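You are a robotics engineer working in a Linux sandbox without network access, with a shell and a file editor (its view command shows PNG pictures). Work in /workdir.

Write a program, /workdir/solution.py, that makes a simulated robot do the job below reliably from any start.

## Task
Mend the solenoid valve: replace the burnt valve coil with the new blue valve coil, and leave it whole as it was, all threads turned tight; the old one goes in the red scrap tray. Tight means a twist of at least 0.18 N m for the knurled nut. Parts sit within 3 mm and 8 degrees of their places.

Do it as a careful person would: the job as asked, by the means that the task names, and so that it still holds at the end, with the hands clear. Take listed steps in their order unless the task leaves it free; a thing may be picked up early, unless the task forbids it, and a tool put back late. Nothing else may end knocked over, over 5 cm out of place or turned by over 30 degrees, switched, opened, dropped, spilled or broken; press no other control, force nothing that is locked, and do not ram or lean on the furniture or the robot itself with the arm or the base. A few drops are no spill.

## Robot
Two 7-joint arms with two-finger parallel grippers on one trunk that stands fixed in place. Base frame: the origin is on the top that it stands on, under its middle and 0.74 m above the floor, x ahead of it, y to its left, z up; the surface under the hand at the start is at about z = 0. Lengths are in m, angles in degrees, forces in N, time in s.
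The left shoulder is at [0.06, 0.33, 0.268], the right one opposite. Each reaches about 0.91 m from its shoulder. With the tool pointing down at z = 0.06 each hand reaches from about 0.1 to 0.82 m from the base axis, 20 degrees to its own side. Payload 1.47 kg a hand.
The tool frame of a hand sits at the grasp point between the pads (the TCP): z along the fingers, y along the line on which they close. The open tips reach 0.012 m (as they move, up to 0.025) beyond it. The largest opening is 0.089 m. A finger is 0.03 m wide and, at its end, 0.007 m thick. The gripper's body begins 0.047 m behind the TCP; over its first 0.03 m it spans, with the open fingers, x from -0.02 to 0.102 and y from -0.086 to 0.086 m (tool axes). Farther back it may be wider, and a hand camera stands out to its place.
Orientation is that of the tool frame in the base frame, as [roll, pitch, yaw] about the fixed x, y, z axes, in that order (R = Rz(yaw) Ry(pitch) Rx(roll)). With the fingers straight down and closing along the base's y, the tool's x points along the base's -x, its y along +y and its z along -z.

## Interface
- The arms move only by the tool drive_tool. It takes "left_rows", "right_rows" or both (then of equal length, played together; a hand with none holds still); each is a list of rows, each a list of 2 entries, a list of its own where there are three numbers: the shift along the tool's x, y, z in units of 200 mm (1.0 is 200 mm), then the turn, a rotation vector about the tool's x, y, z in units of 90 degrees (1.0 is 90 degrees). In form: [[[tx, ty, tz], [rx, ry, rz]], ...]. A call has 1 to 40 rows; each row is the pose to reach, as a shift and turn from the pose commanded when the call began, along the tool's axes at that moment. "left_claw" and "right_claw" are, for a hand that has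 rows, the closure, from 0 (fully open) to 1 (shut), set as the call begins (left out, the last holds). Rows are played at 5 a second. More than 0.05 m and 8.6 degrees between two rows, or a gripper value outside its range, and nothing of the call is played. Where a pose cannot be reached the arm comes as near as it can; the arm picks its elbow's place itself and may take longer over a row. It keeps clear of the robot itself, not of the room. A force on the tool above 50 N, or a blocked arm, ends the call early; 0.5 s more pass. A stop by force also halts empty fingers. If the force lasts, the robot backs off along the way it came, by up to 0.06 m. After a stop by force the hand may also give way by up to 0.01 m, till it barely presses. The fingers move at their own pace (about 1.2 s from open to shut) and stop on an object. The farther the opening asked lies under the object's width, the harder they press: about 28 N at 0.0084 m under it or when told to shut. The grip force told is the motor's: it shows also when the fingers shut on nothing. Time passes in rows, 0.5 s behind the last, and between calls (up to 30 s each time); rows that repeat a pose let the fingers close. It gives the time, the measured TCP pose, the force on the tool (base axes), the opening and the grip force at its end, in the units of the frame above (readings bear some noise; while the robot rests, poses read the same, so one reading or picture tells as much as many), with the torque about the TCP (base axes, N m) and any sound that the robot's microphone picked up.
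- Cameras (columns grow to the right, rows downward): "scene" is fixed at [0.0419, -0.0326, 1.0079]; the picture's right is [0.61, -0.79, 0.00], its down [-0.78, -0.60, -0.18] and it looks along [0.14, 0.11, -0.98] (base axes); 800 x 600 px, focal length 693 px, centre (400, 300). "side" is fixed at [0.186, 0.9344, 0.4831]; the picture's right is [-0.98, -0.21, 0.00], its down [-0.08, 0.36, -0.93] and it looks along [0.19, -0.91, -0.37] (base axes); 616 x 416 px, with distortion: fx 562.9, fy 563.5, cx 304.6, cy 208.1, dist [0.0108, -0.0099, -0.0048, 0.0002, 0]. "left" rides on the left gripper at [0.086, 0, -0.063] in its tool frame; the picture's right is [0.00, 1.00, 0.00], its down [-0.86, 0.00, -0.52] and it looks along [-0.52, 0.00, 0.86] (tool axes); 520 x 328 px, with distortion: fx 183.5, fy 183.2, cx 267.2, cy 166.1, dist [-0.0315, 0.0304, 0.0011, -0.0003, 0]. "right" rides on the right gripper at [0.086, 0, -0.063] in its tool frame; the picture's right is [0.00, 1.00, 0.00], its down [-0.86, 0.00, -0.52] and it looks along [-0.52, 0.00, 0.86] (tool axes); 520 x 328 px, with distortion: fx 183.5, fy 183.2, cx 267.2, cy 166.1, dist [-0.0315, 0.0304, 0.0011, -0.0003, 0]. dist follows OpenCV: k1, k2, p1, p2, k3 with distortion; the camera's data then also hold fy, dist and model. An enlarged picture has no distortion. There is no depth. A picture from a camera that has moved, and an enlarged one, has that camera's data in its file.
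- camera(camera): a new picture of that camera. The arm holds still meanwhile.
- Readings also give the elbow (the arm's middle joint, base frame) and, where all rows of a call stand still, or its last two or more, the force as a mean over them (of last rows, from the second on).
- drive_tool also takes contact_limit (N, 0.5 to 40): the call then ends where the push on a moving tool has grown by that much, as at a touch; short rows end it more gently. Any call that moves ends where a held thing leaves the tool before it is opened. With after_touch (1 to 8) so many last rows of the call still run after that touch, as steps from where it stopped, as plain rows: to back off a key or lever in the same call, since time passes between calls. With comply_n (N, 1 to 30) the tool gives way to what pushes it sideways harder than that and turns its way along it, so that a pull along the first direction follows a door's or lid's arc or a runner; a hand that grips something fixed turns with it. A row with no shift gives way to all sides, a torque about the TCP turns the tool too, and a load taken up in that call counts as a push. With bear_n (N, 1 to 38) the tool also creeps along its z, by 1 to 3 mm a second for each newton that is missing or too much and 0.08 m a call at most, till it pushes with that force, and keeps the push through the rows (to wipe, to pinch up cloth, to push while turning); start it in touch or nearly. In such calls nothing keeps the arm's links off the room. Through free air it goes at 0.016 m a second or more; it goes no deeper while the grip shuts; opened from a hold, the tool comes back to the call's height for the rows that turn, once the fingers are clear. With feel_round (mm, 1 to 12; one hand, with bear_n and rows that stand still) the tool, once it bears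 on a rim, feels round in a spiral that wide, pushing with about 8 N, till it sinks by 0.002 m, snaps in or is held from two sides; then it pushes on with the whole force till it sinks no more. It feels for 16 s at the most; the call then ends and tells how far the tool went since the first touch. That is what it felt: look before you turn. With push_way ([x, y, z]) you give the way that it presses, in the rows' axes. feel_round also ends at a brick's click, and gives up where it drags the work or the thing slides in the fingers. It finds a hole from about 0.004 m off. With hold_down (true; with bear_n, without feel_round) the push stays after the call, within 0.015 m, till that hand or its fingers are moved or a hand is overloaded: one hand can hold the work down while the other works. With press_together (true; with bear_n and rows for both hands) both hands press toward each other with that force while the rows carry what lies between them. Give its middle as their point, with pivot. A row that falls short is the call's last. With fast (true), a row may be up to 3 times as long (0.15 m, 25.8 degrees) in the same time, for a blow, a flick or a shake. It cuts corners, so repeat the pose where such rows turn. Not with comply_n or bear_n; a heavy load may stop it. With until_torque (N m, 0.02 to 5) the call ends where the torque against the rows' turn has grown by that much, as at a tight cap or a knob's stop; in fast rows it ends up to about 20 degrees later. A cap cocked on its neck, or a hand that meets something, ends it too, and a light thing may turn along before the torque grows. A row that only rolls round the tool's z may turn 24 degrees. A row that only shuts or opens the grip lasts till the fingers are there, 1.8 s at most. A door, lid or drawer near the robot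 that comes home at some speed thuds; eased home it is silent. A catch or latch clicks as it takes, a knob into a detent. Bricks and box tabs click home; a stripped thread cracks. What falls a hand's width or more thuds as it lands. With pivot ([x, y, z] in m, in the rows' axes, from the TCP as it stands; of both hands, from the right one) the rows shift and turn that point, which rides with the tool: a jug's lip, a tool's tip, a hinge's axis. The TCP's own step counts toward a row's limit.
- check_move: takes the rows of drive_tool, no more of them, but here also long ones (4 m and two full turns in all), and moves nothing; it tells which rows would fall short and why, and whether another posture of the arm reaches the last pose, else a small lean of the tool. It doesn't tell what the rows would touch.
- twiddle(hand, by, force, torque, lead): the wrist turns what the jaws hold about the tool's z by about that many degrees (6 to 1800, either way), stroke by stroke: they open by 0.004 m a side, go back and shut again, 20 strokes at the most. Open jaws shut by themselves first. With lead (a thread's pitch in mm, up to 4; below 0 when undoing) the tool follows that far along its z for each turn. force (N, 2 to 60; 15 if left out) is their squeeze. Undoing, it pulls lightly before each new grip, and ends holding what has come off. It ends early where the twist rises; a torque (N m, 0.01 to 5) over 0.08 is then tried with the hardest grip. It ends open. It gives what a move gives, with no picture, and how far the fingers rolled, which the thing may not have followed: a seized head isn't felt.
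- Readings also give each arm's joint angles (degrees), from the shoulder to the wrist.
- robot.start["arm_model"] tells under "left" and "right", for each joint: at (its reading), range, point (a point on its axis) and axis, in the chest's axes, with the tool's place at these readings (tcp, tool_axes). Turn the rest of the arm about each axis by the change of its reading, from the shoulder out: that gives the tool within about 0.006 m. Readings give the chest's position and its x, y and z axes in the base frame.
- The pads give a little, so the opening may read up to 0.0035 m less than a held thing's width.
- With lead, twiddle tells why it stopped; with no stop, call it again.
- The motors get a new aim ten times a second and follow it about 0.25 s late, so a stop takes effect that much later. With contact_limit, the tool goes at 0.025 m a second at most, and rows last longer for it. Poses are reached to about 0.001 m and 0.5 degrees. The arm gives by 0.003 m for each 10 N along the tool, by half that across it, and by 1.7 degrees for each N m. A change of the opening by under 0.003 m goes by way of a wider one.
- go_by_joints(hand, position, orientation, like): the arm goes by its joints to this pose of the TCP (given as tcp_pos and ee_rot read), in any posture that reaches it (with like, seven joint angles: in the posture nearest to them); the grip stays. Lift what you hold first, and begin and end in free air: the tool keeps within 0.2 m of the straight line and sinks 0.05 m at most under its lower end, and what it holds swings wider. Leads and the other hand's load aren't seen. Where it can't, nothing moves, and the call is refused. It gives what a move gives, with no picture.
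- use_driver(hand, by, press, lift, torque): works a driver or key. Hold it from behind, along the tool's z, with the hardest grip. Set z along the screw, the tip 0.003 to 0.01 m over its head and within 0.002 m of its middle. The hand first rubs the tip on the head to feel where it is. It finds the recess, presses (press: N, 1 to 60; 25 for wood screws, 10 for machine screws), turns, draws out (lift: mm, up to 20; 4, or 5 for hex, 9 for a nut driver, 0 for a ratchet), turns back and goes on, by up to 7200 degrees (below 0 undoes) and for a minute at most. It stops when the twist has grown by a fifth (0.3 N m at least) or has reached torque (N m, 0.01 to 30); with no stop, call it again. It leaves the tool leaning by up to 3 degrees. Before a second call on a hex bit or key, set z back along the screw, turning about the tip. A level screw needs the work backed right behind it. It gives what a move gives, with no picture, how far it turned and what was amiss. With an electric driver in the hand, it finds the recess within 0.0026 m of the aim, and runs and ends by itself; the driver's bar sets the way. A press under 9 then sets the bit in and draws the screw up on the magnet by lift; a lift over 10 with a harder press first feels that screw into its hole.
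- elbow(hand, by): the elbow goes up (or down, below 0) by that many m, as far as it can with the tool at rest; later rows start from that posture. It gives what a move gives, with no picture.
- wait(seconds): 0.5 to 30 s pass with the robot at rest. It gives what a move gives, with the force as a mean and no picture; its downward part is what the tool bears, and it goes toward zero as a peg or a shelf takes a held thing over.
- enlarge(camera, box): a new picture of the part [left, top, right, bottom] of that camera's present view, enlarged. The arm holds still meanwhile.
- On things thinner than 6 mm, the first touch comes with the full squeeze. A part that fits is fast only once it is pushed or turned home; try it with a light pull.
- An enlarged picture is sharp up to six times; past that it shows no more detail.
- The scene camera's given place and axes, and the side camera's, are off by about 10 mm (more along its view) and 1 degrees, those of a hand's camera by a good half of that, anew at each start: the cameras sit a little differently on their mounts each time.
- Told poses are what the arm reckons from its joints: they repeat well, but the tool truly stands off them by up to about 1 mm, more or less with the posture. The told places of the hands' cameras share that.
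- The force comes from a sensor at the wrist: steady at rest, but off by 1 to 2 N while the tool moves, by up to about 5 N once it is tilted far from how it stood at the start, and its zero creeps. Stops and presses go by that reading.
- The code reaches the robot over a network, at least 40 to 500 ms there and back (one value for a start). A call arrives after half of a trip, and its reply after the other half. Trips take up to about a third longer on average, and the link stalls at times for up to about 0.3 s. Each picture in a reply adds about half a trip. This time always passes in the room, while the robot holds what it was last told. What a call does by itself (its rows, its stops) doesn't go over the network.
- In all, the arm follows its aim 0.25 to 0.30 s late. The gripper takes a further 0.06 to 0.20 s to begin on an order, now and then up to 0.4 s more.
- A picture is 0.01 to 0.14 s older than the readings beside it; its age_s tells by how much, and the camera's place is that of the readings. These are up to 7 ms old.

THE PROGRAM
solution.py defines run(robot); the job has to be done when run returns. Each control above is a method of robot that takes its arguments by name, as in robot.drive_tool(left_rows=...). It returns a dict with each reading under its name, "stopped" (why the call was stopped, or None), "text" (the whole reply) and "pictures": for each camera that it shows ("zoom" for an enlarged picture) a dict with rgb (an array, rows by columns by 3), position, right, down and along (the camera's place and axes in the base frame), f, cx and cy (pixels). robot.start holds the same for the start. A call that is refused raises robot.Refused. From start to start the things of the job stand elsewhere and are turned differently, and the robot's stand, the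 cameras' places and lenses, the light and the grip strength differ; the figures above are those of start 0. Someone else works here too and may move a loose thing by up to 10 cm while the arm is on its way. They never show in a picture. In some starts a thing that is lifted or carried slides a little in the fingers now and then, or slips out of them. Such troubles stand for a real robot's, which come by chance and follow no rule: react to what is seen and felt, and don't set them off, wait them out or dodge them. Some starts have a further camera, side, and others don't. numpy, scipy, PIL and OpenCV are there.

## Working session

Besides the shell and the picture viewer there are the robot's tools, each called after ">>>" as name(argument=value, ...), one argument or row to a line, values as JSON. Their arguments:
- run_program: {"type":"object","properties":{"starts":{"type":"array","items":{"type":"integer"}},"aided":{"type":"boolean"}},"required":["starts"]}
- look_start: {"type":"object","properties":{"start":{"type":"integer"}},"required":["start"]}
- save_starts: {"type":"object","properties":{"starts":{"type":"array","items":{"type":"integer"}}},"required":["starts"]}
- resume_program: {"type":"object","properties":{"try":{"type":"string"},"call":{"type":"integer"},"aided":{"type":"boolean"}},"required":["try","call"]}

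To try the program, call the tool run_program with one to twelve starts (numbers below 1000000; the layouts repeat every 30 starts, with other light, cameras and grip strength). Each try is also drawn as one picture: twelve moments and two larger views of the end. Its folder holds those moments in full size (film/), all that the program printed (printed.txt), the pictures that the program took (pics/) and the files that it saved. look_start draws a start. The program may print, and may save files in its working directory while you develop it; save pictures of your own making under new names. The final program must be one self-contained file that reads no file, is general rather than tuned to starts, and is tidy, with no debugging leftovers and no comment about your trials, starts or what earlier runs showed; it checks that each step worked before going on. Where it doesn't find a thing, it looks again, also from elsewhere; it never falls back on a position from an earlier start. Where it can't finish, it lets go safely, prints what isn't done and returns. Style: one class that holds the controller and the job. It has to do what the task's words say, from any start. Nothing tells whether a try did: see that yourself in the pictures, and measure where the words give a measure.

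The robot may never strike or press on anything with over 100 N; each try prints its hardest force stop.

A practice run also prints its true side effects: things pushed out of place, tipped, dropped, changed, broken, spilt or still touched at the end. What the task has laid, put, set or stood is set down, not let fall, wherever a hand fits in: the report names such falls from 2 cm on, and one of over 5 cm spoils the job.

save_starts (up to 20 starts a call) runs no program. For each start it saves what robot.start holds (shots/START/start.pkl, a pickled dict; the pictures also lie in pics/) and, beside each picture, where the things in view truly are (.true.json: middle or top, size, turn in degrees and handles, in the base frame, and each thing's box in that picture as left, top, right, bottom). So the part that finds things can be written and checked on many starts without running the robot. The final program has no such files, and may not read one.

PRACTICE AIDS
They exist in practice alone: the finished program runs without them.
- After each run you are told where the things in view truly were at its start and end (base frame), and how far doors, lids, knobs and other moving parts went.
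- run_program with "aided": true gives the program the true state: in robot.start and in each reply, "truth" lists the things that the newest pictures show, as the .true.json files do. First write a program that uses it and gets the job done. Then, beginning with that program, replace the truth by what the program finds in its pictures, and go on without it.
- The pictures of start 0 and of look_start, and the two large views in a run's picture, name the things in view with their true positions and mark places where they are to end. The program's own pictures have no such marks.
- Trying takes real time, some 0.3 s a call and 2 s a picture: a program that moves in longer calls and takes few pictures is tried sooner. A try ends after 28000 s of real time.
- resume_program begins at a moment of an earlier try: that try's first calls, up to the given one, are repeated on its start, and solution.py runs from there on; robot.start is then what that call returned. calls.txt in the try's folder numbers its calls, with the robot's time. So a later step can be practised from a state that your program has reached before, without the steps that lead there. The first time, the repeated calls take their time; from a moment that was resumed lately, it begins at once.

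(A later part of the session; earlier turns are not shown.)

```bash
cd /workdir && ls && cat mk.sh && wc -l src/* && cat src/e_job.py
```

```text
base.py
col.py
d2.py
dev_tail.py
dims.py
dv.py
e1.py
e2.py
e3.py
e4.py
e5.py
e6.py
ed.py
kin.py
lay.py
lg.sh
mk.sh
mkset.py
mos.py
mv.py
oldheld.pkl
pics
runs
set
shots
solution.py
src
src_bak1
src_bak2
start0
sv.py
t1.py
t10.py
t11.py
t12.py
t13.py
t14.py
t15.py
t16.py
t17.py
t18.py
t19.py
t2.py
t20.py
t21.py
t3.py
t4.py
t5.py
t6.py
t7.py
t8.py
t9.py
tab.py
vl.py
vw.py
#!/bin/sh
# mk.sh dev [extra.py] | final
cd /workdir; cat src/[a-x]_*.py > solution.py
[ "$1" = dev ] && cat dev_tail.py $2 >> solution.py
python3 -m pyflakes solution.py 2>/dev/null | head; python3 -c "import ast;ast.parse(open('solution.py').read())"; wc -l solution.py
  244 src/a_shapes.py
  180 src/b_vision.py
  230 src/c_search.py
   89 src/d_arms.py
  838 src/e_job.py
 1581 total


# ---------------------------------------------------------------- the job

STEM_TOP = 0.098
TRAY_FLOOR = 0.004
TIGHT = 0.22
FIRMEST = 0.33
PITCHES = (-28, 55)
SPARE = 0.012

# Each part's width and half height, how far beyond the TCP its middle is held, and the height of
# its middle when it is set on the stem and when it is home.
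PARTS = {
    "nut": SimpleNamespace(width=0.028, half=0.0075, depth=0.0205, rest=0.1015, seat=0.0955),
    "old coil": SimpleNamespace(width=0.04, half=0.019, depth=0.013, rest=0.069, seat=0.069),
    "new coil": SimpleNamespace(width=0.04, half=0.019, depth=0.013, rest=0.069, seat=0.069),
}


def cheapest(options):
    """The things of (cost, thing) pairs, cheapest first and without those that can't be had."""
    return [thing for cost, thing in sorted(options, key=lambda option: option[0]) if np.isfinite(cost)]


def span(name, in_hand):
    """The opening that just clears a part, with its connector, at a pose in the tool frame."""
    corners = np.vstack([solid.foot for solid in MODELS[name].solids])
    return 2 * np.abs(corners @ in_hand[1, :3]).max()


def by_its_ends(in_hand):
    return abs(in_hand[1, 2]) > 0.7


def pitch_of(in_hand):
    """How far the tool is pitched when the part that it holds stands upright."""
    return 0.0 if by_its_ends(in_hand) else np.degrees(np.arctan2(in_hand[0, 2], -in_hand[2, 2]))


class ValveMender:
    """The controller of both arms, and the job. A step that goes wrong raises RuntimeError."""

    def __init__(self, robot):
        self.robot = robot
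        self.readings = dict(robot.start)
        self.arms = {hand: make_arm(robot.start, hand) for hand in SIDES}
        self.hand = "left"
        self.gains = {}
        self.lenses = {}
        self.mounts = {hand: np.eye(4) for hand in SIDES}
        self.calibrated = set()
        self.bounds = None
        self.beside = {}
        self.balks = dict.fromkeys(SIDES, 0)
        self.things = {}
        self.uneven = []
        self.fitted = {name: shift(z=PARTS[name].seat) for name in ("old coil", "nut")}
        self.held = None
        self.in_hand = None

    # ------------------------------------------------------------ readings

    def call(self, control, **arguments):
        try:
            reply = getattr(self.robot, control)(**arguments)
        except self.robot.Refused as refusal:
            raise RuntimeError(f"{control} was refused: {refusal}") from None
        self.readings.update(reply)
        return reply

    def tool(self, hand=None):
        hand = hand or self.hand
        pose = shift(*self.readings[f"{hand}_tcp_pos"])
        pose[:3, :3] = Rotation.from_euler("xyz", self.readings[f"{hand}_ee_rot"], degrees=True).as_matrix()
        return pose

    def gap(self, hand=None):
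        return self.readings[f"{hand or self.hand}_finger_gap"]

    def angles(self, hand=None):
        return np.array(self.readings[f"{hand or self.hand}_joint angles"])

    def over_stem(self, pose):
        return np.linalg.norm(pose[:2, 3] - self.things["valve"][:2, 3]) < 0.008

    def check_grip(self):
        """Notice a held part's loss, and remember where it will have fallen."""
        part = PARTS.get(self.held)
        if part and self.gap() < (2 * part.half if by_its_ends(self.in_hand) else part.width) - 0.004:
            name, self.held = self.held, None
            pose = self.tool() @ self.in_hand
            self.things[name] = shift(*pose[:2, 3], part.rest if self.over_stem(pose) else part.half)
            raise RuntimeError(f"the {name} isn't in the fingers")

    # ------------------------------------------------------------ room to move

    def solids(self, *left_out):
        """The known things, as (solids, pose) pairs."""
        poses = {**self.things, **{name: self.things["valve"] @ place for name, place in self.fitted.items()
                                   if "valve" in self.things}}
        return [(MODELS[name].solids, pose) for name, pose in poses.items() if name not in left_out]

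    def room(self, balls, *left_out):
        """How far each ball is from the bench, from the known things and from walls at the mat's edges."""
        x, y, z = balls[:, :3].T
        back, right, left = self.bounds
        distances = [clearance(solids, pose, balls[:, :3]) for solids, pose in self.solids(*left_out)]
        return np.min([z, back - x, y - right, left - y, *distances], axis=0) - balls[:, 3]

    def elbow_room(self, hand, own):
        """How far the balls of an arm's hand and forearm are from the rest of the robot."""
        return min(between(own.hand, own.upper) + 0.02,
                   between(np.vstack([own.hand, own.fingers, own.fore]), self.beside[hand]))

    def strain(self, tool, gap=None, touching=None, hand=None):
        """How awkward a tool pose is: about 0 when easy, infinite when out of reach or in something."""
        hand = hand or self.hand
        arm = self.arms[hand]
        angles = posture(arm, tool)
        if angles is None:
            return np.inf
        own = arm_balls(arm, angles, self.gap(hand) if gap is None else gap)
        room = self.room(np.vstack([own.hand, own.fore, own.fingers]), touching)
        itself = self.elbow_room(hand, own)
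        if room.min() < 0 or itself < -0.015:
            return np.inf
        tight = [room[:-len(own.fingers)].min() / 0.03, itself / 0.04, slack(arm, angles).min() / 15]
        return np.maximum(1 - np.array(tight), 0) ** 2 @ [1, 2, 1] + 0.2 * (angles[6] / 180) ** 2

    def parking(self, hand):
        _, right, left = self.bounds
        return hanging((0.35, np.clip(0.45 * SIDES[hand], right + 0.17, left - 0.17), 0.36), 0)

    def free_places(self):
        """Places on the bare mat, near the valve but well clear of everything."""
        valve = self.things["valve"][:3, 3]
        grid = np.array([(x, valve[1] + y, 0.0) for x in np.arange(0.12, 0.5, 0.02) for y in np.arange(-0.3, 0.31, 0.02)])
        fixed = [MAST[0, :2], *(arm.points[0, :2] for arm in self.arms.values())]
        room = np.min([*(np.linalg.norm(grid[:, :2] - point, axis=1) - 0.1 for point in fixed),
                       *(clearance(solids, pose, grid) for solids, pose in self.solids())], axis=0)
        reach = np.linalg.norm(grid[:, :2] - self.arms[self.hand].points[0, :2], axis=1)
        cost = np.linalg.norm(grid - valve, axis=1) + 8 * np.maximum(0.075 - room, 0) + 8 * np.maximum(0.26 - reach, 0)
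        cost += sum(np.linalg.norm(grid[:, :2] - place, axis=1) < 0.08 for place in self.uneven)
        return cheapest(zip(np.where(room > 0.035, cost, np.inf), grid))[:6]

    # ------------------------------------------------------------ moving

    def rows(self, goal, step):
        """Rows of at most step that lead straight to a pose."""
        change = inverse(self.tool()) @ goal
        way, twist = change[:3, 3], rotation_vector(change)
        count = int(np.clip(np.ceil(max(np.linalg.norm(way) / step, np.linalg.norm(twist) / 6)), 1, 40))
        return {f"{self.hand}_rows": [[(way * share / 0.2).tolist(), (twist * share / 90).tolist()]
                                      for share in np.arange(1, count + 1) / count]}

    def drive(self, goal, step, **options):
        """Go straight toward a pose; tells why the move was stopped, if it was."""
        stopped = self.call("drive_tool", **self.rows(goal, step), **options)["stopped"]
        self.check_grip()
        return stopped

    def move(self, goal, step=0.015):
        stopped = self.drive(goal, step)
        if stopped or apart(self.tool(), goal) > 0.004:
            raise RuntimeError(f"a move fell short: {stopped or 'out of reach'}")

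    def rise(self, height, step=0.015):
        self.move(shift(z=height) @ self.tool(), step)

    def feel(self, goal, step=0.002, force=3.0):
        """Go toward a pose till something is touched; tells how much of the way is left."""
        for _ in range(3):
            before = self.tool()
            if not self.drive(goal, step, contact_limit=force) or apart(before, self.tool()) < MM:
                break
        return apart(self.tool(), goal)

    def set_gap(self, gap):
        if abs(gap - self.gap()) > 0.002:
            claw = float(np.clip(1 - gap / 0.089, 0, 1))
            self.call("drive_tool", **self.rows(self.tool(), 1.0), **{f"{self.hand}_claw": claw})

    def passable(self, postures, margin):
        """Whether the arm, and what it holds, stays clear of things on its way through postures."""
        rooms = []
        for start, end in zip([self.angles(), *postures], postures):
            for angles in np.linspace(start, end, 16):
                own = arm_balls(self.arms[self.hand], angles, self.gap())
                load = [[*(own.tool @ self.in_hand)[:3, 3], PARTS[self.held].half + 0.01]] if self.held else []
                rooms.append([*self.room(np.vstack([own.hand, own.fore, own.fingers, *load])),
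                              self.elbow_room(self.hand, own)])
        return (np.min(rooms, axis=0) > np.minimum(margin, np.minimum(rooms[0], rooms[-1]) - 0.003)).all()

    def route(self, goal, lowest):
        """The poses and postures along the lowest clear way to a pose; none if there is no such way."""
        heights = [lowest, *(height for height in (0.1, 0.135, 0.17, 0.2, 0.25, 0.36) if height > lowest)]
        for margin, height in itertools.product((0.015, 0.002), heights):
            stops = [shift(z=height - end[2, 3]) @ end for end in (self.tool(), goal) if end[2, 3] < height - 0.01]
            postures = [posture(self.arms[self.hand], stop) for stop in (*stops, goal)]
            if all(angles is not None for angles in postures) and self.passable(postures, margin):
                return list(zip((*stops, goal), postures))
        return []

    def travel(self, goal):
        """Go by the joints to a pose, on a low way or else on a high one; tells whether there was one."""
        for lowest in (max(self.tool()[2, 3], goal[2, 3]) if self.held else 0.0, 0.25):
            legs = self.route(goal, lowest)
            if not legs:
                break
            if all(self.swing(*leg) for leg in legs):
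                return True
        return False

    def swing(self, goal, angles):
        """One move by the joints; tells whether the robot found a way."""
        orientation = Rotation.from_matrix(goal[:3, :3]).as_euler("xyz", degrees=True)
        try:
            stopped = self.call("go_by_joints", hand=self.hand, position=goal[:3, 3].tolist(),
                                orientation=orientation.tolist(), like=angles.tolist())["stopped"]
        except RuntimeError:
            return False
        self.check_grip()
        if stopped:
            raise RuntimeError(f"a move was stopped: {stopped}")
        return True

    def try_any(self, goals):
        """Go to the first of some poses to which there is a way; gives that pose, or None."""
        return next((goal for goal in goals[:10] if self.travel(goal)), None)

    def travel_to_any(self, goals):
        goal = self.try_any(goals)
        if goal is None:
            self.balk("there is no way to where the hand is needed")
        return goal

    def balk(self, why):
        """Give a step up, and think less of the working hand for it."""
        self.balks[self.hand] += 1
        raise RuntimeError(why)

    def in_reach(self, goal):
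        return "short" not in self.call("check_move", **self.rows(goal, 0.01))["text"]

    def choose_hand(self, *points):
        """Work with the hand that gets best at these points, and put the other out of its way."""
        def cost(hand):
            ways = list(itertools.product(range(0, 360, 45), (0, 30)))
            return 0.3 * (hand != self.hand) + self.balks[hand] + sum(
                min(5.0, *(self.strain(hanging(point, yaw, pitch), 0.04, hand=hand) + pitch / 30 for yaw, pitch in ways))
                for point in points)

        best = min(SIDES, key=cost)
        self.hand = next(hand for hand in SIDES if hand != best)
        self.park()
        self.hand = best
        if best not in self.calibrated:
            self.calibrate()

    def park(self):
        if apart(self.tool(), self.parking(self.hand)) > 0.02:
            self.travel_to_any([self.parking(self.hand)])

    # ------------------------------------------------------------ looking

    def view_of(self, camera, picture):
        screens = [(fingers(self.gap(camera)), self.tool(camera))] if camera in SIDES else []
        return make_view(picture, self.gains[camera], self.mounts.get(camera), screens)

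    def glance(self, camera):
        picture = self.call("camera", camera=camera)["pictures"][camera]
        self.gains.setdefault(camera, mat_gain(picture["rgb"]))
        view = self.view_of(camera, picture)
        if camera in SIDES:
            self.lenses[camera] = view, self.tool(camera)
        return view

    def zoom(self, point, size):
        """An enlarged picture from the working hand, about size high at a point."""
        wide, tool = self.lenses[self.hand]
        point = apply(tool @ inverse(self.tool()), point)
        frame = np.array(wide.image.shape[1::-1])
        half = frame / 2 * min(size * wide.focus[1] / apply(inverse(eye(wide)), point)[2] / frame[1], 0.98)
        middle = np.clip(project(wide, point), half, frame - half)
        box = [*(middle - half).tolist(), *(middle + half).tolist()]
        return self.view_of(self.hand, self.call("enlarge", camera=self.hand, box=box)["pictures"]["zoom"])

    def on_mat(self, view, points):
        """Which points are within the mat's bounds and not behind the leaflet, with its drawings."""
        back, right, left = self.bounds
        hidden = crosses(MODELS["leaflet"].solids, self.things["leaflet"], points, eye(view)[:3, 3])
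        return (points[:, 0] > -0.05) & (points[:, 0] < back) & (points[:, 1] > right) & (points[:, 1] < left) & ~hidden

    def overlook(self, x, y):
        """Take the hand up to where its camera looks down on a place; tells whether it got there."""
        poses = [hanging((x, y, 0.3), yaw, pitch) for yaw in range(0, 360, 30) for pitch in (0, 20)]
        return self.try_any(cheapest((self.strain(pose), pose) for pose in poses)) is not None
< truncated lines 366-600 >
...wer the held part gently onto a surface at some height, and let go."""
        for _ in range(3):
            self.track_held()
            if 0.002 < self.feel(shift(z=level - self.underside(self.tool()) - 0.01) @ self.tool()) < 0.016:
                return self.release()
        self.uneven.append(self.tool()[:2, 3])
        raise RuntimeError(f"the {self.held} didn't come to rest where it should")

    def put_aside(self):
        """Stand the held part, if there is one, on the bare mat, as upright as the grip allows."""
        if self.held:
            self.hold_over(self.free_places(), np.clip(pitch_of(self.in_hand), *PITCHES))
            self.set_down(0.0)

    def fitting_cost(self, name, in_hand, yaw):
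        """How awkward it is to put a part, held so, on the stem with some turn; infinite if it can't be done."""
        part = PARTS[name]
        askew = not PITCHES[0] - 5 < pitch_of(in_hand) < 45
        if askew or by_its_ends(in_hand) or span(name, in_hand) > part.width + 0.003:
            return np.inf
        strain = max(self.strain(self.on_stem(height, yaw) @ inverse(in_hand), part.width + 0.016, name)
                     for height in (part.rest, STEM_TOP + part.half + 0.02))
        return strain + (name != "nut" and yaw != 0) * (0.5 + abs(yaw) / 200)

    def fitting_turns(self):
        """The turns with which the held part can go on the stem, best first."""
        return cheapest((self.fitting_cost(self.held, self.in_hand, yaw), yaw) for yaw in range(-180, 180, 15))

    def fetch(self, name):
        """Get a part into the fingers so that it can go on the stem, setting it down for a new grip if need be."""
        def liking(in_hand):
            pitch = pitch_of(in_hand)
            cost = abs(pitch) / 40 + abs(pitch - np.clip(pitch, *PITCHES)) / 15 + 150 * span(name, in_hand)
            if name == "nut":
                return cost
            return cost + min(self.fitting_cost(name, in_hand, 0), 2.0) + 0.1 * in_hand[0, 1] + abs(in_hand[1, 1]) / 2

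        for _ in range(7):
            self.put_aside()
            self.choose_hand(*((*self.things[thing][:2, 3], z) for thing, z in ((name, 0.05), ("valve", 0.12))
                               if thing in self.things))
            self.grip(name, self.find(name), liking)
            self.lift()
            if self.fitting_turns() and self.in_hand[2, 3] < finger_reach(self.gap()):
                return
        self.balk(f"the {name} can't be gripped for fitting")

    def hold_over_stem(self):
        """Bring the held part into line with the stem, just over its tip; gives its turn on the valve."""
        height = STEM_TOP + PARTS[self.held].half
        self.travel_to_any([self.on_stem(height + 0.02, yaw) @ inverse(self.in_hand) for yaw in self.fitting_turns()])
        for _ in range(4):
            if not self.track_held():
                raise RuntimeError(f"the {self.held} isn't seen well in the fingers")
            self.track_valve()
            yaw = heading((inverse(self.things["valve"]) @ self.tool() @ self.in_hand)[:3, 0])
            yaw *= self.held == "nut" or abs(yaw) > 10
            if np.isinf(self.fitting_cost(self.held, self.in_hand, yaw)):
                raise RuntimeError(f"the {self.held} has turned in the fingers")
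            goal = self.on_stem(height + 0.004, yaw) @ inverse(self.in_hand)
            if apart(goal, self.tool()) < MM:
                break
            self.move(goal, 0.005)
        return yaw

    def slide_on(self):
        """Lower the held part over the stem and let go; where it catches, measure anew and try a little aside."""
        name, yaw = self.held, self.hold_over_stem()
        for radius, angle in [(0, 0), (0, 0), *itertools.product((0.7, 1.4), range(0, 360, 90))]:
            aside = shift(*turn(z=angle)[:3, 0] * radius * MM)
            goal = aside @ self.on_stem(PARTS[name].rest - 0.004, yaw) @ inverse(self.in_hand)
            self.move(shift(z=self.tool()[2, 3] - goal[2, 3]) @ goal)
            if 0.0018 < self.feel(goal, 0.0015) < 0.0062:
                self.release()
                del self.things[name]
                self.fitted[name] = shift(z=PARTS[name].rest) @ turn(z=yaw)
                return
            self.rise(0.003)
            self.track_held()
            self.track_valve()
        raise RuntimeError(f"the {name} doesn't go down the stem")

    # ------------------------------------------------------------ the nut

    def stroke_strain(self, tool, way):
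        """The worst strain in the strokes that turn the nut one way and end at a tool pose."""
        poses = [tool @ turn(z=way * angle) for angle in (-40, 0, 50, 100, 150)]
        postures = [posture(self.arms[self.hand], pose) for pose in poses]
        if any(angles is None for angles in postures) or np.abs(np.diff(postures, axis=0)).max() > 90:
            return np.inf
        return max(self.strain(pose, 0.04, "nut") for pose in poses)

    def track_nut(self):
        """Measure the valve and how high the nut sits on its stem."""
        view = self.track_valve()
        found = [fit_edges([(MODELS["nut"], np.eye(4))], self.on_stem(height), [view], (0, 0, 1, 0, 0, 0), [2, 1],
                           self.solids("nut")) for height in PARTS["nut"].seat + np.arange(0, 0.01, 0.003)]
        pose, share = max(found, key=lambda fit: fit[1])
        if share < 0.4:
            self.things["nut"] = self.things["valve"] @ self.fitted.pop("nut")
            raise RuntimeError("the nut isn't on the stem")
        self.fitted["nut"] = shift(z=(inverse(self.things["valve"]) @ pose)[2, 3])
        return self.fitted["nut"][2, 3]

    def turn_nut(self, by, **options):
        """Centre the open fingers on the nut and turn it; tells why the turning stopped, if it did."""
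        self.retreat()
        tools = [self.on_stem(0.15) @ hanging((0, 0, 0), yaw) for yaw in range(0, 360, 15)]
        self.travel_to_any(cheapest((self.stroke_strain(tool, np.sign(by)), tool) for tool in tools))
        self.set_gap(PARTS["nut"].width + 0.014)
        for _ in range(3):
            middle = self.on_stem(self.track_nut() + PARTS["nut"].depth)[:3, 3]
            goal = hanging(middle, heading(self.tool()[:3, 0]))
            far = apart(goal, self.tool()) > 0.003
            if self.feel(goal, 0.005, 6.0) > 0.002:
                raise RuntimeError("the fingers met something on the way to the nut")
            if not far:
                break
        return self.call("twiddle", hand=self.hand, by=by, lead=float(np.sign(by)), **options)["stopped"] or ""

    # ------------------------------------------------------------ the steps

    def survey(self):
        for self.hand in ("right", "left"):
            self.move(hanging((0.3, self.tool()[1, 3], 0.33), 180, 25), 0.03)
        views = [self.glance(camera) for camera in self.robot.start["pictures"]]
        back, right, left = mat_bounds(views)
        self.bounds = back, min(right, -0.44), max(left, 0.44)
        for hand, other in itertools.permutations(SIDES):
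            idle = arm_balls(self.arms[other], posture(self.arms[other], self.parking(other)), 0.089)
            self.beside[hand] = np.vstack([MAST, idle.upper, idle.fore, idle.hand])
        self.things["leaflet"] = spot_leaflet(views)
        self.recognise("board", views)
        for name in ("valve", "tray"):
            if not self.recognise(name, views):
                self.seek(name)
        near = self.things.get("board", self.things["valve"])[:3, 3]
        for views in itertools.chain([views], self.look_about(near)):
            for place in part_places("new coil", views, self.on_mat, near):
                self.things["new coil"] = shift(*place)
                return
        raise RuntimeError("the new coil isn't to be seen")

    def take_nut_off(self):
        if "nut" in self.fitted:
            self.choose_hand((*self.things["valve"][:2, 3], 0.14))
            if not any("come off" in self.turn_nut(-720) for _ in range(7)):
                raise RuntimeError("the nut doesn't come off")
            self.in_hand = shift(z=PARTS["nut"].depth) @ turn(x=180)
            self.take("nut")
            self.lift()
        self.put_aside()

    def in_tray(self, pose):
        place = inverse(self.things["tray"]) @ pose
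        return np.abs(place[:2, 3]).max() < 0.05 and place[2, 3] < 0.035

    def scrap_old_coil(self):
        name = "old coil"
        self.put_aside()
        start = self.things.get(name, self.things["valve"])
        self.choose_hand((*start[:2, 3], 0.14), (*self.things["tray"][:2, 3], 0.07))
        if name in self.fitted:
            self.set_gap(0.089)
            for _ in self.circle(apply(start, 0.07 * UP), [(0.0, 0.0, -0.07)]):
                self.track_valve()
            pose = self.on_stem(PARTS[name].seat)
        else:
            pose = self.find(name)
        if not self.in_tray(pose):
            self.grip(name, pose, lambda in_hand: 200 * span(name, in_hand) + 0.5 * abs(in_hand[1, 1]))
            self.lift()
            self.hold_over_tray()
            self.set_down(TRAY_FLOOR)
            pose = self.recheck(name, self.things[name])
        if not self.in_tray(pose):
            raise RuntimeError("the old coil isn't in the tray")

    def hold_over_tray(self):
        """Bring the held part over the tray's middle, at the pitch at which it was gripped."""
        pitch = np.degrees(np.arcsin(self.tool()[2, 0]))
        for _ in range(4):
            tray = self.things["tray"]
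            self.hold_over([apply(tray, TRAY_FLOOR * UP)], pitch)
            seen, share = fit_edges([(MODELS["tray"], np.eye(4))], tray, [self.glance(self.hand)], FLAT,
                                    [20, 14, 8, 4, 3], self.load())
            if share < 0.4:
                self.seek("tray")
                continue
            self.things["tray"] = seen
            if apart(tray, seen) < 0.008:
                return
        raise RuntimeError("the tray isn't under the hand")

    def fit_new_coil(self):
        if "new coil" not in self.fitted:
            self.fetch("new coil")
            self.slide_on()
        self.align_coil()

    def check_coil(self):
        """Look at the new coil on the valve, from its connector's side; gives how far it is turned."""
        name, seat = "new coil", PARTS["new coil"].seat
        self.set_gap(0.089)
        side = heading(-(self.things["valve"] @ self.fitted[name])[:3, 1])
        for round_by in (0, 120, -120):
            poses = [(yaw, hanging(self.on_stem(0.14)[:3, 3], side + round_by + yaw) @ shift(back))
                     for yaw in range(-75, 76, 15) for back in (0.02, 0.0)]
            if self.try_any(cheapest((self.strain(pose) + abs(yaw) / 80, pose) for yaw, pose in poses)) is None:
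                continue
            self.track_valve()
            pose, screens = self.on_stem(seat), self.solids(name)
            views = [self.zoom(pose[:3, 3], 0.075)]
            pose, share = fit_edges([(BARRELS[name], np.eye(4))], pose, views, SHIFTS, [3, 2, 1], screens)
            pose, support = find_connector(name, pose, views, screens)
            if share < 0.6 or apart(pose, self.on_stem(seat)) > 0.0025 or (support > 15 and lean(pose) > 90):
                break
            if support > 15:
                self.fitted[name] = inverse(self.things["valve"]) @ pose
                return heading(self.fitted[name][:3, 0])
        if "nut" not in self.fitted:
            self.things[name] = self.things["valve"] @ self.fitted.pop(name)
        raise RuntimeError("the new coil isn't seen upright on its seat")

    def align_coil(self):
        """Turn the new coil on the stem till its connector points the way the old one's did."""
        name = "new coil"
        for _ in range(6):
            yaw = self.check_coil()
            if abs(yaw) < 2.5:
                return
            pose = self.things["valve"] @ self.fitted[name]
            change = turn(z=-np.clip(yaw, -70, 70))
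            self.grip(name, pose, lambda in_hand: abs(pitch_of(in_hand)) + 500 * span(name, in_hand)
                      + self.strain(pose @ change @ inverse(in_hand), 0.056, name))
            self.move(pose @ change @ inverse(pose) @ self.tool())
            self.release()
            self.fitted[name] = inverse(self.things["valve"]) @ self.things.pop(name)
        raise RuntimeError("the new coil doesn't stay in line")

    def fit_nut(self):
        if "nut" not in self.fitted:
            self.fetch("nut")
            self.slide_on()
        if not any("torque asked" in self.turn_nut(720, torque=TIGHT) for _ in range(5)):
            raise RuntimeError("the nut doesn't get tight")
        self.turn_nut(45, torque=FIRMEST)
        if "torque asked" not in self.turn_nut(90, torque=TIGHT):
            raise RuntimeError("the nut gives when it is tried again")
        if self.track_nut() > PARTS["nut"].seat + MM:
            raise RuntimeError("the nut isn't down on the coil")
        self.retreat()
        if abs(self.check_coil()) > 5:
            self.turn_nut(-180)
            self.retreat()
            self.align_coil()
            raise RuntimeError("the coil has turned with the nut")

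    def clear_hands(self):
        for self.hand in (self.hand, *SIDES):
            self.park()

    def retreat(self):
        """Draw the hand up, clear of the work."""
        if not self.held:
            self.set_gap(max(self.gap(), 0.042))
        if self.underside(self.tool()) < 0.115:
            self.rise(0.125 - self.underside(self.tool()), 0.006)

    def attempt(self, step, tries=15):
        """Try a step till it works; tells whether it did."""
        self.balks = dict.fromkeys(SIDES, 0)
        for _ in range(tries):
            try:
                step()
                return True
            except RuntimeError as trouble:
                print(f"{step.__name__}: {trouble}")
            try:
                self.call("wait", seconds=1.0)
                self.check_grip()
                self.retreat()
            except RuntimeError as trouble:
                print(f"{step.__name__}: {trouble}")
        return False

    def mend(self):
        steps = [(self.survey, "finding the things"),
                 (self.take_nut_off, "taking the nut off"),
                 (self.scrap_old_coil, "putting the burnt coil in the tray"),
                 (self.fit_new_coil, "fitting the blue coil"),
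                 (self.fit_nut, "tightening the nut"),
                 (self.clear_hands, "taking the hands clear")]
        while steps and self.attempt(steps[0][0]):
            steps.pop(0)
        if not steps:
            print("The valve is mended.")
            return
        self.attempt(self.put_aside, 2)
        if self.bounds:
            self.attempt(self.clear_hands, 1)
        print("Not done: " + ", ".join(words for _, words in steps) + ".")


def run(robot):
    ValveMender(robot).mend()
```

```bash
cd /workdir && sed -n 280,530p src/e_job.py
```

```text
        """An enlarged picture from the working hand, about size high at a point."""
        wide, tool = self.lenses[self.hand]
        point = apply(tool @ inverse(self.tool()), point)
        frame = np.array(wide.image.shape[1::-1])
        half = frame / 2 * min(size * wide.focus[1] / apply(inverse(eye(wide)), point)[2] / frame[1], 0.98)
        middle = np.clip(project(wide, point), half, frame - half)
        box = [*(middle - half).tolist(), *(middle + half).tolist()]
        return self.view_of(self.hand, self.call("enlarge", camera=self.hand, box=box)["pictures"]["zoom"])

    def on_mat(self, view, points):
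        """Which points are within the mat's bounds and not behind the leaflet, with its drawings."""
        back, right, left = self.bounds
        hidden = crosses(MODELS["leaflet"].solids, self.things["leaflet"], points, eye(view)[:3, 3])
        return (points[:, 0] > -0.05) & (points[:, 0] < back) & (points[:, 1] > right) & (points[:, 1] < left) & ~hidden

    def overlook(self, x, y):
        """Take the hand up to where its camera looks down on a place; tells whether it got there."""
        poses = [hanging((x, y, 0.3), yaw, pitch) for yaw in range(0, 360, 30) for pitch in (0, 20)]
        return self.try_any(cheapest((self.strain(pose), pose) for pose in poses)) is not None

    def look_about(self, near):
        """Pictures in which to seek a thing: from where the hand is, then from elsewhere with all cameras."""
        yield [self.glance(self.hand)]
        for x, y in (near[:2], (0.3, near[1] - 0.15), (0.3, near[1] + 0.15), (0.3, 0.0)):
            if self.overlook(np.clip(x, 0.26, 0.36), y):
                yield [self.glance(camera) for camera in self.gains]

    def recognise(self, name, views):
        """Note the pose of a thing that stands on the mat; tells whether the pictures show it."""
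        found = [spot(name, view, self.on_mat) for view in views]
        poses = np.array([pose for pose, share in found if share > 0.3]).reshape(-1, 4, 4)
        if not len(poses):
            return False
        scores = colour_score(MODELS[name], poses, views)
        if scores.max() > 0:
            self.things[name] = poses[scores.argmax()]
        return scores.max() > 0

    def seek(self, name):
        near = self.things.get(name, self.tool())[:3, 3]
        if not any(self.recognise(name, views) for views in self.look_about(near)):
            raise RuntimeError(f"the {name} isn't to be seen")

    def circle(self, point, offsets, screens=()):
        """Take the hand to one side of a point after another, so far off it along the tool's axes; yields at each."""
        used = []
        for offset in offsets:
            options = []
            for yaw, pitch, (aside, back) in itertools.product(range(0, 360, 20), (0, -20, 25),
                                                               [(0.0, 0.0), (0.0, 0.05), (0.05, 0.05)]):
                pose = hanging(point, yaw, pitch) @ shift(*offset) @ shift(aside, 0, -back)
                crowding = sum(3 * np.exp(-(wrap(yaw - other) / 70) ** 2) for other in used)
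                hidden = any(crosses(solids, at, point[None], apply(pose, LENS))[0] for solids, at in screens)
                options.append((self.strain(pose) + crowding + 4 * hidden + 8 * back + abs(pitch) / 40, pose))
            if self.try_any(cheapest(options)) is None:
                return
            used.append(heading(self.tool()[:3, 0]))
            yield

    def valve_group(self):
        return [(MODELS["valve"], np.eye(4)), *((MODELS[name], place) for name, place in self.fitted.items())]

    def valve_views(self):
        return [self.zoom(apply(self.things["valve"], height * UP), size) for height, size in ((0.04, 0.17), (0.078, 0.075))]

    def seek_valve(self):
        """Find the valve anew; of the two ways round that look alike, it is taken to stand as before."""
        before = self.things["valve"]
        self.seek("valve")
        if self.things["valve"][:3, 0] @ before[:3, 0] < 0:
            self.things["valve"] = self.things["valve"] @ turn(z=180)

    def calibrate(self):
        """Learn how the hand's camera sits, and just where the valve is, by looking at it from four sides."""
        self.set_gap(0.089)
        self.overlook(*self.things["valve"][:2, 3])
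        self.seek_valve()
        valve, mount, views = self.things["valve"], self.mounts[self.hand], []
        mount[:] = np.eye(4)
        offsets = [(0.05, 0.0, -0.08), (0.0, 0.03, -0.08), (0.0, -0.03, -0.08), (0.0, 0.0, -0.08)]
        for _ in self.circle(apply(valve, 0.07 * UP), offsets):
            views += self.valve_views()
        if not views:
            self.balk("there is no way to the valve")
        valve, _ = fit_edges(self.valve_group(), valve, views[::2], FLAT, [20, 14, 10, 6, 3], mount=mount)
        if "old coil" in self.fitted:
            valve = max((valve, valve @ turn(z=180)), key=lambda pose: connector_support(
                "old coil", pose @ self.fitted["old coil"], views[1::2], [], 2.5 * MM))
        valve, share = fit_edges(self.valve_group(), valve, views, FIRM, [3, 2, 1.5, 1, 1], mount=mount)
        if share < 0.6:
            mount[:] = np.eye(4)
            raise RuntimeError("the pictures of the valve don't agree")
        self.things["valve"] = valve
        self.calibrated.add(self.hand)

    def load(self):
        """What the hand holds, as (solids, pose) pairs."""
        return [(MODELS[self.held].solids, self.tool() @ self.in_hand)] if self.held else []

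    def track_valve(self):
        """Measure the valve from where the hand is; gives the close view of its top."""
        views = self.valve_views()
        screens = self.load() + [(MODELS[name].solids, self.things["valve"] @ place) for name, place in self.fitted.items()]
        group = self.valve_group()[:1]
        valve, _ = fit_edges(group, self.things["valve"], views[:1], FLAT, [8, 5, 3], screens)
        valve, share = fit_edges(group, valve, views, LEVEL, [2, 1.5, 1, 1], screens)
        if share < 0.5:
            self.retreat()
            self.seek_valve()
            raise RuntimeError("the valve has been moved")
        self.things["valve"] = valve
        return views[1]

    def on_stem(self, height, yaw=0.0):
        """The pose of a part on the stem."""
        return upright(self.things["valve"] @ shift(z=STEM_TOP)) @ shift(z=height - STEM_TOP) @ turn(z=yaw)

    def track_held(self):
        """Measure how the part lies in the fingers; tells whether the picture shows it."""
        view = self.zoom((self.tool() @ self.in_hand)[:3, 3], 0.075)
        pose, share = fit_held(self.held, self.tool(), self.in_hand, view)
        if share > 0.72:
            self.in_hand = inverse(self.tool()) @ pose
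        return share > 0.72

    def recheck(self, name, pose):
        """A look from close by at a part that should be at a pose; gives the pose corrected."""
        seen, share = fit_edges([(MODELS[name], np.eye(4))], pose, [self.zoom(pose[:3, 3], 0.08)],
                                (1, 1, 0, 0, 0, 0), [5, 3, 2, 1], self.solids(name))
        if share < 0.45:
            raise RuntimeError(f"the {name} has moved")
        return seen

    def inspect(self, name, point):
        """Look at a place from three sides; gives the pose of the part if it is there."""
        screens = self.solids(name)
        views = [self.zoom(point, 0.11) for _ in self.circle(point, [(0.04, 0.0, -0.09)] * 3, screens)]
        if not views:
            return None
        pose, share = fit_part(name, point, views, screens, self.things["valve"])
        return pose if share > 0.72 else None

    def likely_places(self, name, near):
        """Where to look for a part: where it was, where its colour shows, and on the valve's plate."""
        if name in self.things:
            yield near
        grey = self.solids(name, "tray", "board") if name == "nut" else []
        for views in self.look_about(near):
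            yield from part_places(name, views, self.on_mat, near, grey)[:3]
        for x, y in itertools.product((-0.05, 0.0, 0.05), (-0.035, 0.035)):
            yield apply(self.things["valve"], np.array([x, y, 0.025]))

    def find(self, name):
        """Find a loose part and measure its pose."""
        self.set_gap(0.089)
        last, tried = self.things.get(name, self.things["valve"]), []
        for place in self.likely_places(name, last[:3, 3]):
            if all(np.linalg.norm(place - other) > 0.015 for other in tried):
                tried.append(place)
                self.things[name] = shift(*place)
                pose = self.inspect(name, place)
                self.things[name] = last if pose is None else pose
                if pose is not None:
                    return pose
        self.balk(f"the {name} isn't to be seen")

    # ------------------------------------------------------------ handling parts

    def grasps(self, name, pose, liking):
        """Tool poses from which a part can be gripped, best first; liking prices its pose in the hand.

        The fingers close across the part or, where there is no room for that, onto its two ends.
        """
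        part, options = PARTS[name], []
        ways = [*(hanging((0, 0, 0), yaw) for yaw in range(0, 360, 15)), turn(x=90), turn(x=-90)]
        for along in (pose @ way for way in ways):
            plumb = np.degrees(np.arctan2(-along[2, 0], -along[2, 2]))
            for pitch in (-plumb, PITCHES[0], -14, 0, 20, 40, PITCHES[1]):
                if abs(along[2, 1]) > 0.5 or not PITCHES[0] <= pitch <= PITCHES[1]:
                    continue
                centred = along @ turn(y=plumb + pitch) @ shift(z=-part.depth)
                gap = span(name, inverse(centred) @ pose) + SPARE
                tool = self.edge_away(centred, np.vstack([finger_balls(gap), finger_balls(gap - SPARE)]), name)
                in_hand = inverse(tool) @ pose
                if abs(in_hand[0, 3]) < 0.012 and in_hand[2, 3] < finger_reach(part.width) - MM:
                    strain = max(self.strain(at, gap, name) for at in (tool, shift(z=0.05) @ tool))
                    oddness = abs(along[2, 1]) + abs(pitch) / 100 + 20 * by_its_ends(in_hand) + 200 * apart(tool, centred)
                    options.append((strain + liking(in_hand) + oddness, tool))
        return cheapest(options)

    def edge_away(self, tool, balls, *left_out):
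        """A tool pose raised, and moved aside if need be, by the little that frees some balls on it."""
        poses = [shift(z=lift * MM) @ tool @ shift(aside * MM) for aside in (0, -4, 4, -8, 8) for lift in range(12)]
        poses.sort(key=lambda pose: apart(pose, tool) + np.linalg.norm((pose - tool)[:2, 3]))
        clear = self.room(np.vstack([placed(pose, balls) for pose in poses]), *left_out) > 0
        return poses[clear.reshape(len(poses), -1).all(axis=1).argmax()]

    def grip(self, name, pose, liking):
        """Close the fingers on a part, after a last look at it from close by."""
        for grasp in self.grasps(name, pose, liking)[:8]:
            if self.travel(grasp @ shift(z=-0.05)) and self.in_reach(grasp):
                break
        else:
            self.balk(f"the {name} can't be reached")
        in_hand = inverse(grasp) @ pose
        self.set_gap(span(name, in_hand) + SPARE)
        seen = self.recheck(name, pose)
        if self.feel(seen @ inverse(in_hand), 0.005, 6.0) > 0.002:
            raise RuntimeError(f"the fingers met something on the way to the {name}")
        self.in_hand = inverse(self.tool()) @ seen
        self.set_gap(0.0)
        self.take(name)

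    def take(self, name):
        self.held = name
        self.things.pop(name, None)
        self.fitted.pop(name, None)
        self.check_grip()

    def underside(self, tool):
        """The height of the lowest point of the fingers and of what they hold, at a tool pose."""
        solids = [(solid, tool) for solid in fingers(self.gap())]
        solids += [(solid, tool @ self.in_hand) for solid in MODELS[self.held].solids] if self.held else []
        return min(apply(pose, end)[:, 2].min() for solid, pose in solids for end in (solid.foot, solid.top))

    def lift(self):
        """Lift the held part straight up, off the stem if it is on it, and see that it came along."""
        clear = 0.025 + (STEM_TOP if self.over_stem(self.tool() @ self.in_hand) else self.underside(self.tool()))
        for _ in range(3):
            if self.underside(self.tool()) > clear - 0.005:
                break
            self.rise(clear - self.underside(self.tool()), 0.005)
            self.track_held()

    def release(self):
        """Let go of the held part where it is, and draw the fingers off it."""
        name, self.held = self.held, None
        self.things[name] = self.tool() @ self.in_hand
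        self.set_gap(self.gap() + 0.016)
        self.drive(self.tool() @ shift(z=-0.04), 0.01)

    def hold_over(self, places, pitch):
        """Bring the held part over the first of some places at which it can be set down."""
        options = []
        for (rank, place), yaw in itertools.product(enumerate(places), range(0, 360, 30)):
            tool = hanging(place, yaw, pitch) @ shift(*-self.in_hand[:3, 3])
            tool = shift(z=place[2] - self.underside(tool)) @ tool
            detour = abs(wrap(yaw - heading(self.tool()[:3, 0]))) / 900
            strain = max(self.strain(at, self.gap() + 0.016) for at in (shift(z=0.006) @ tool, tool @ shift(z=-0.04)))
            options.append((strain + 0.05 * rank + detour, shift(z=0.03) @ tool))
        self.travel_to_any(cheapest(options))
```

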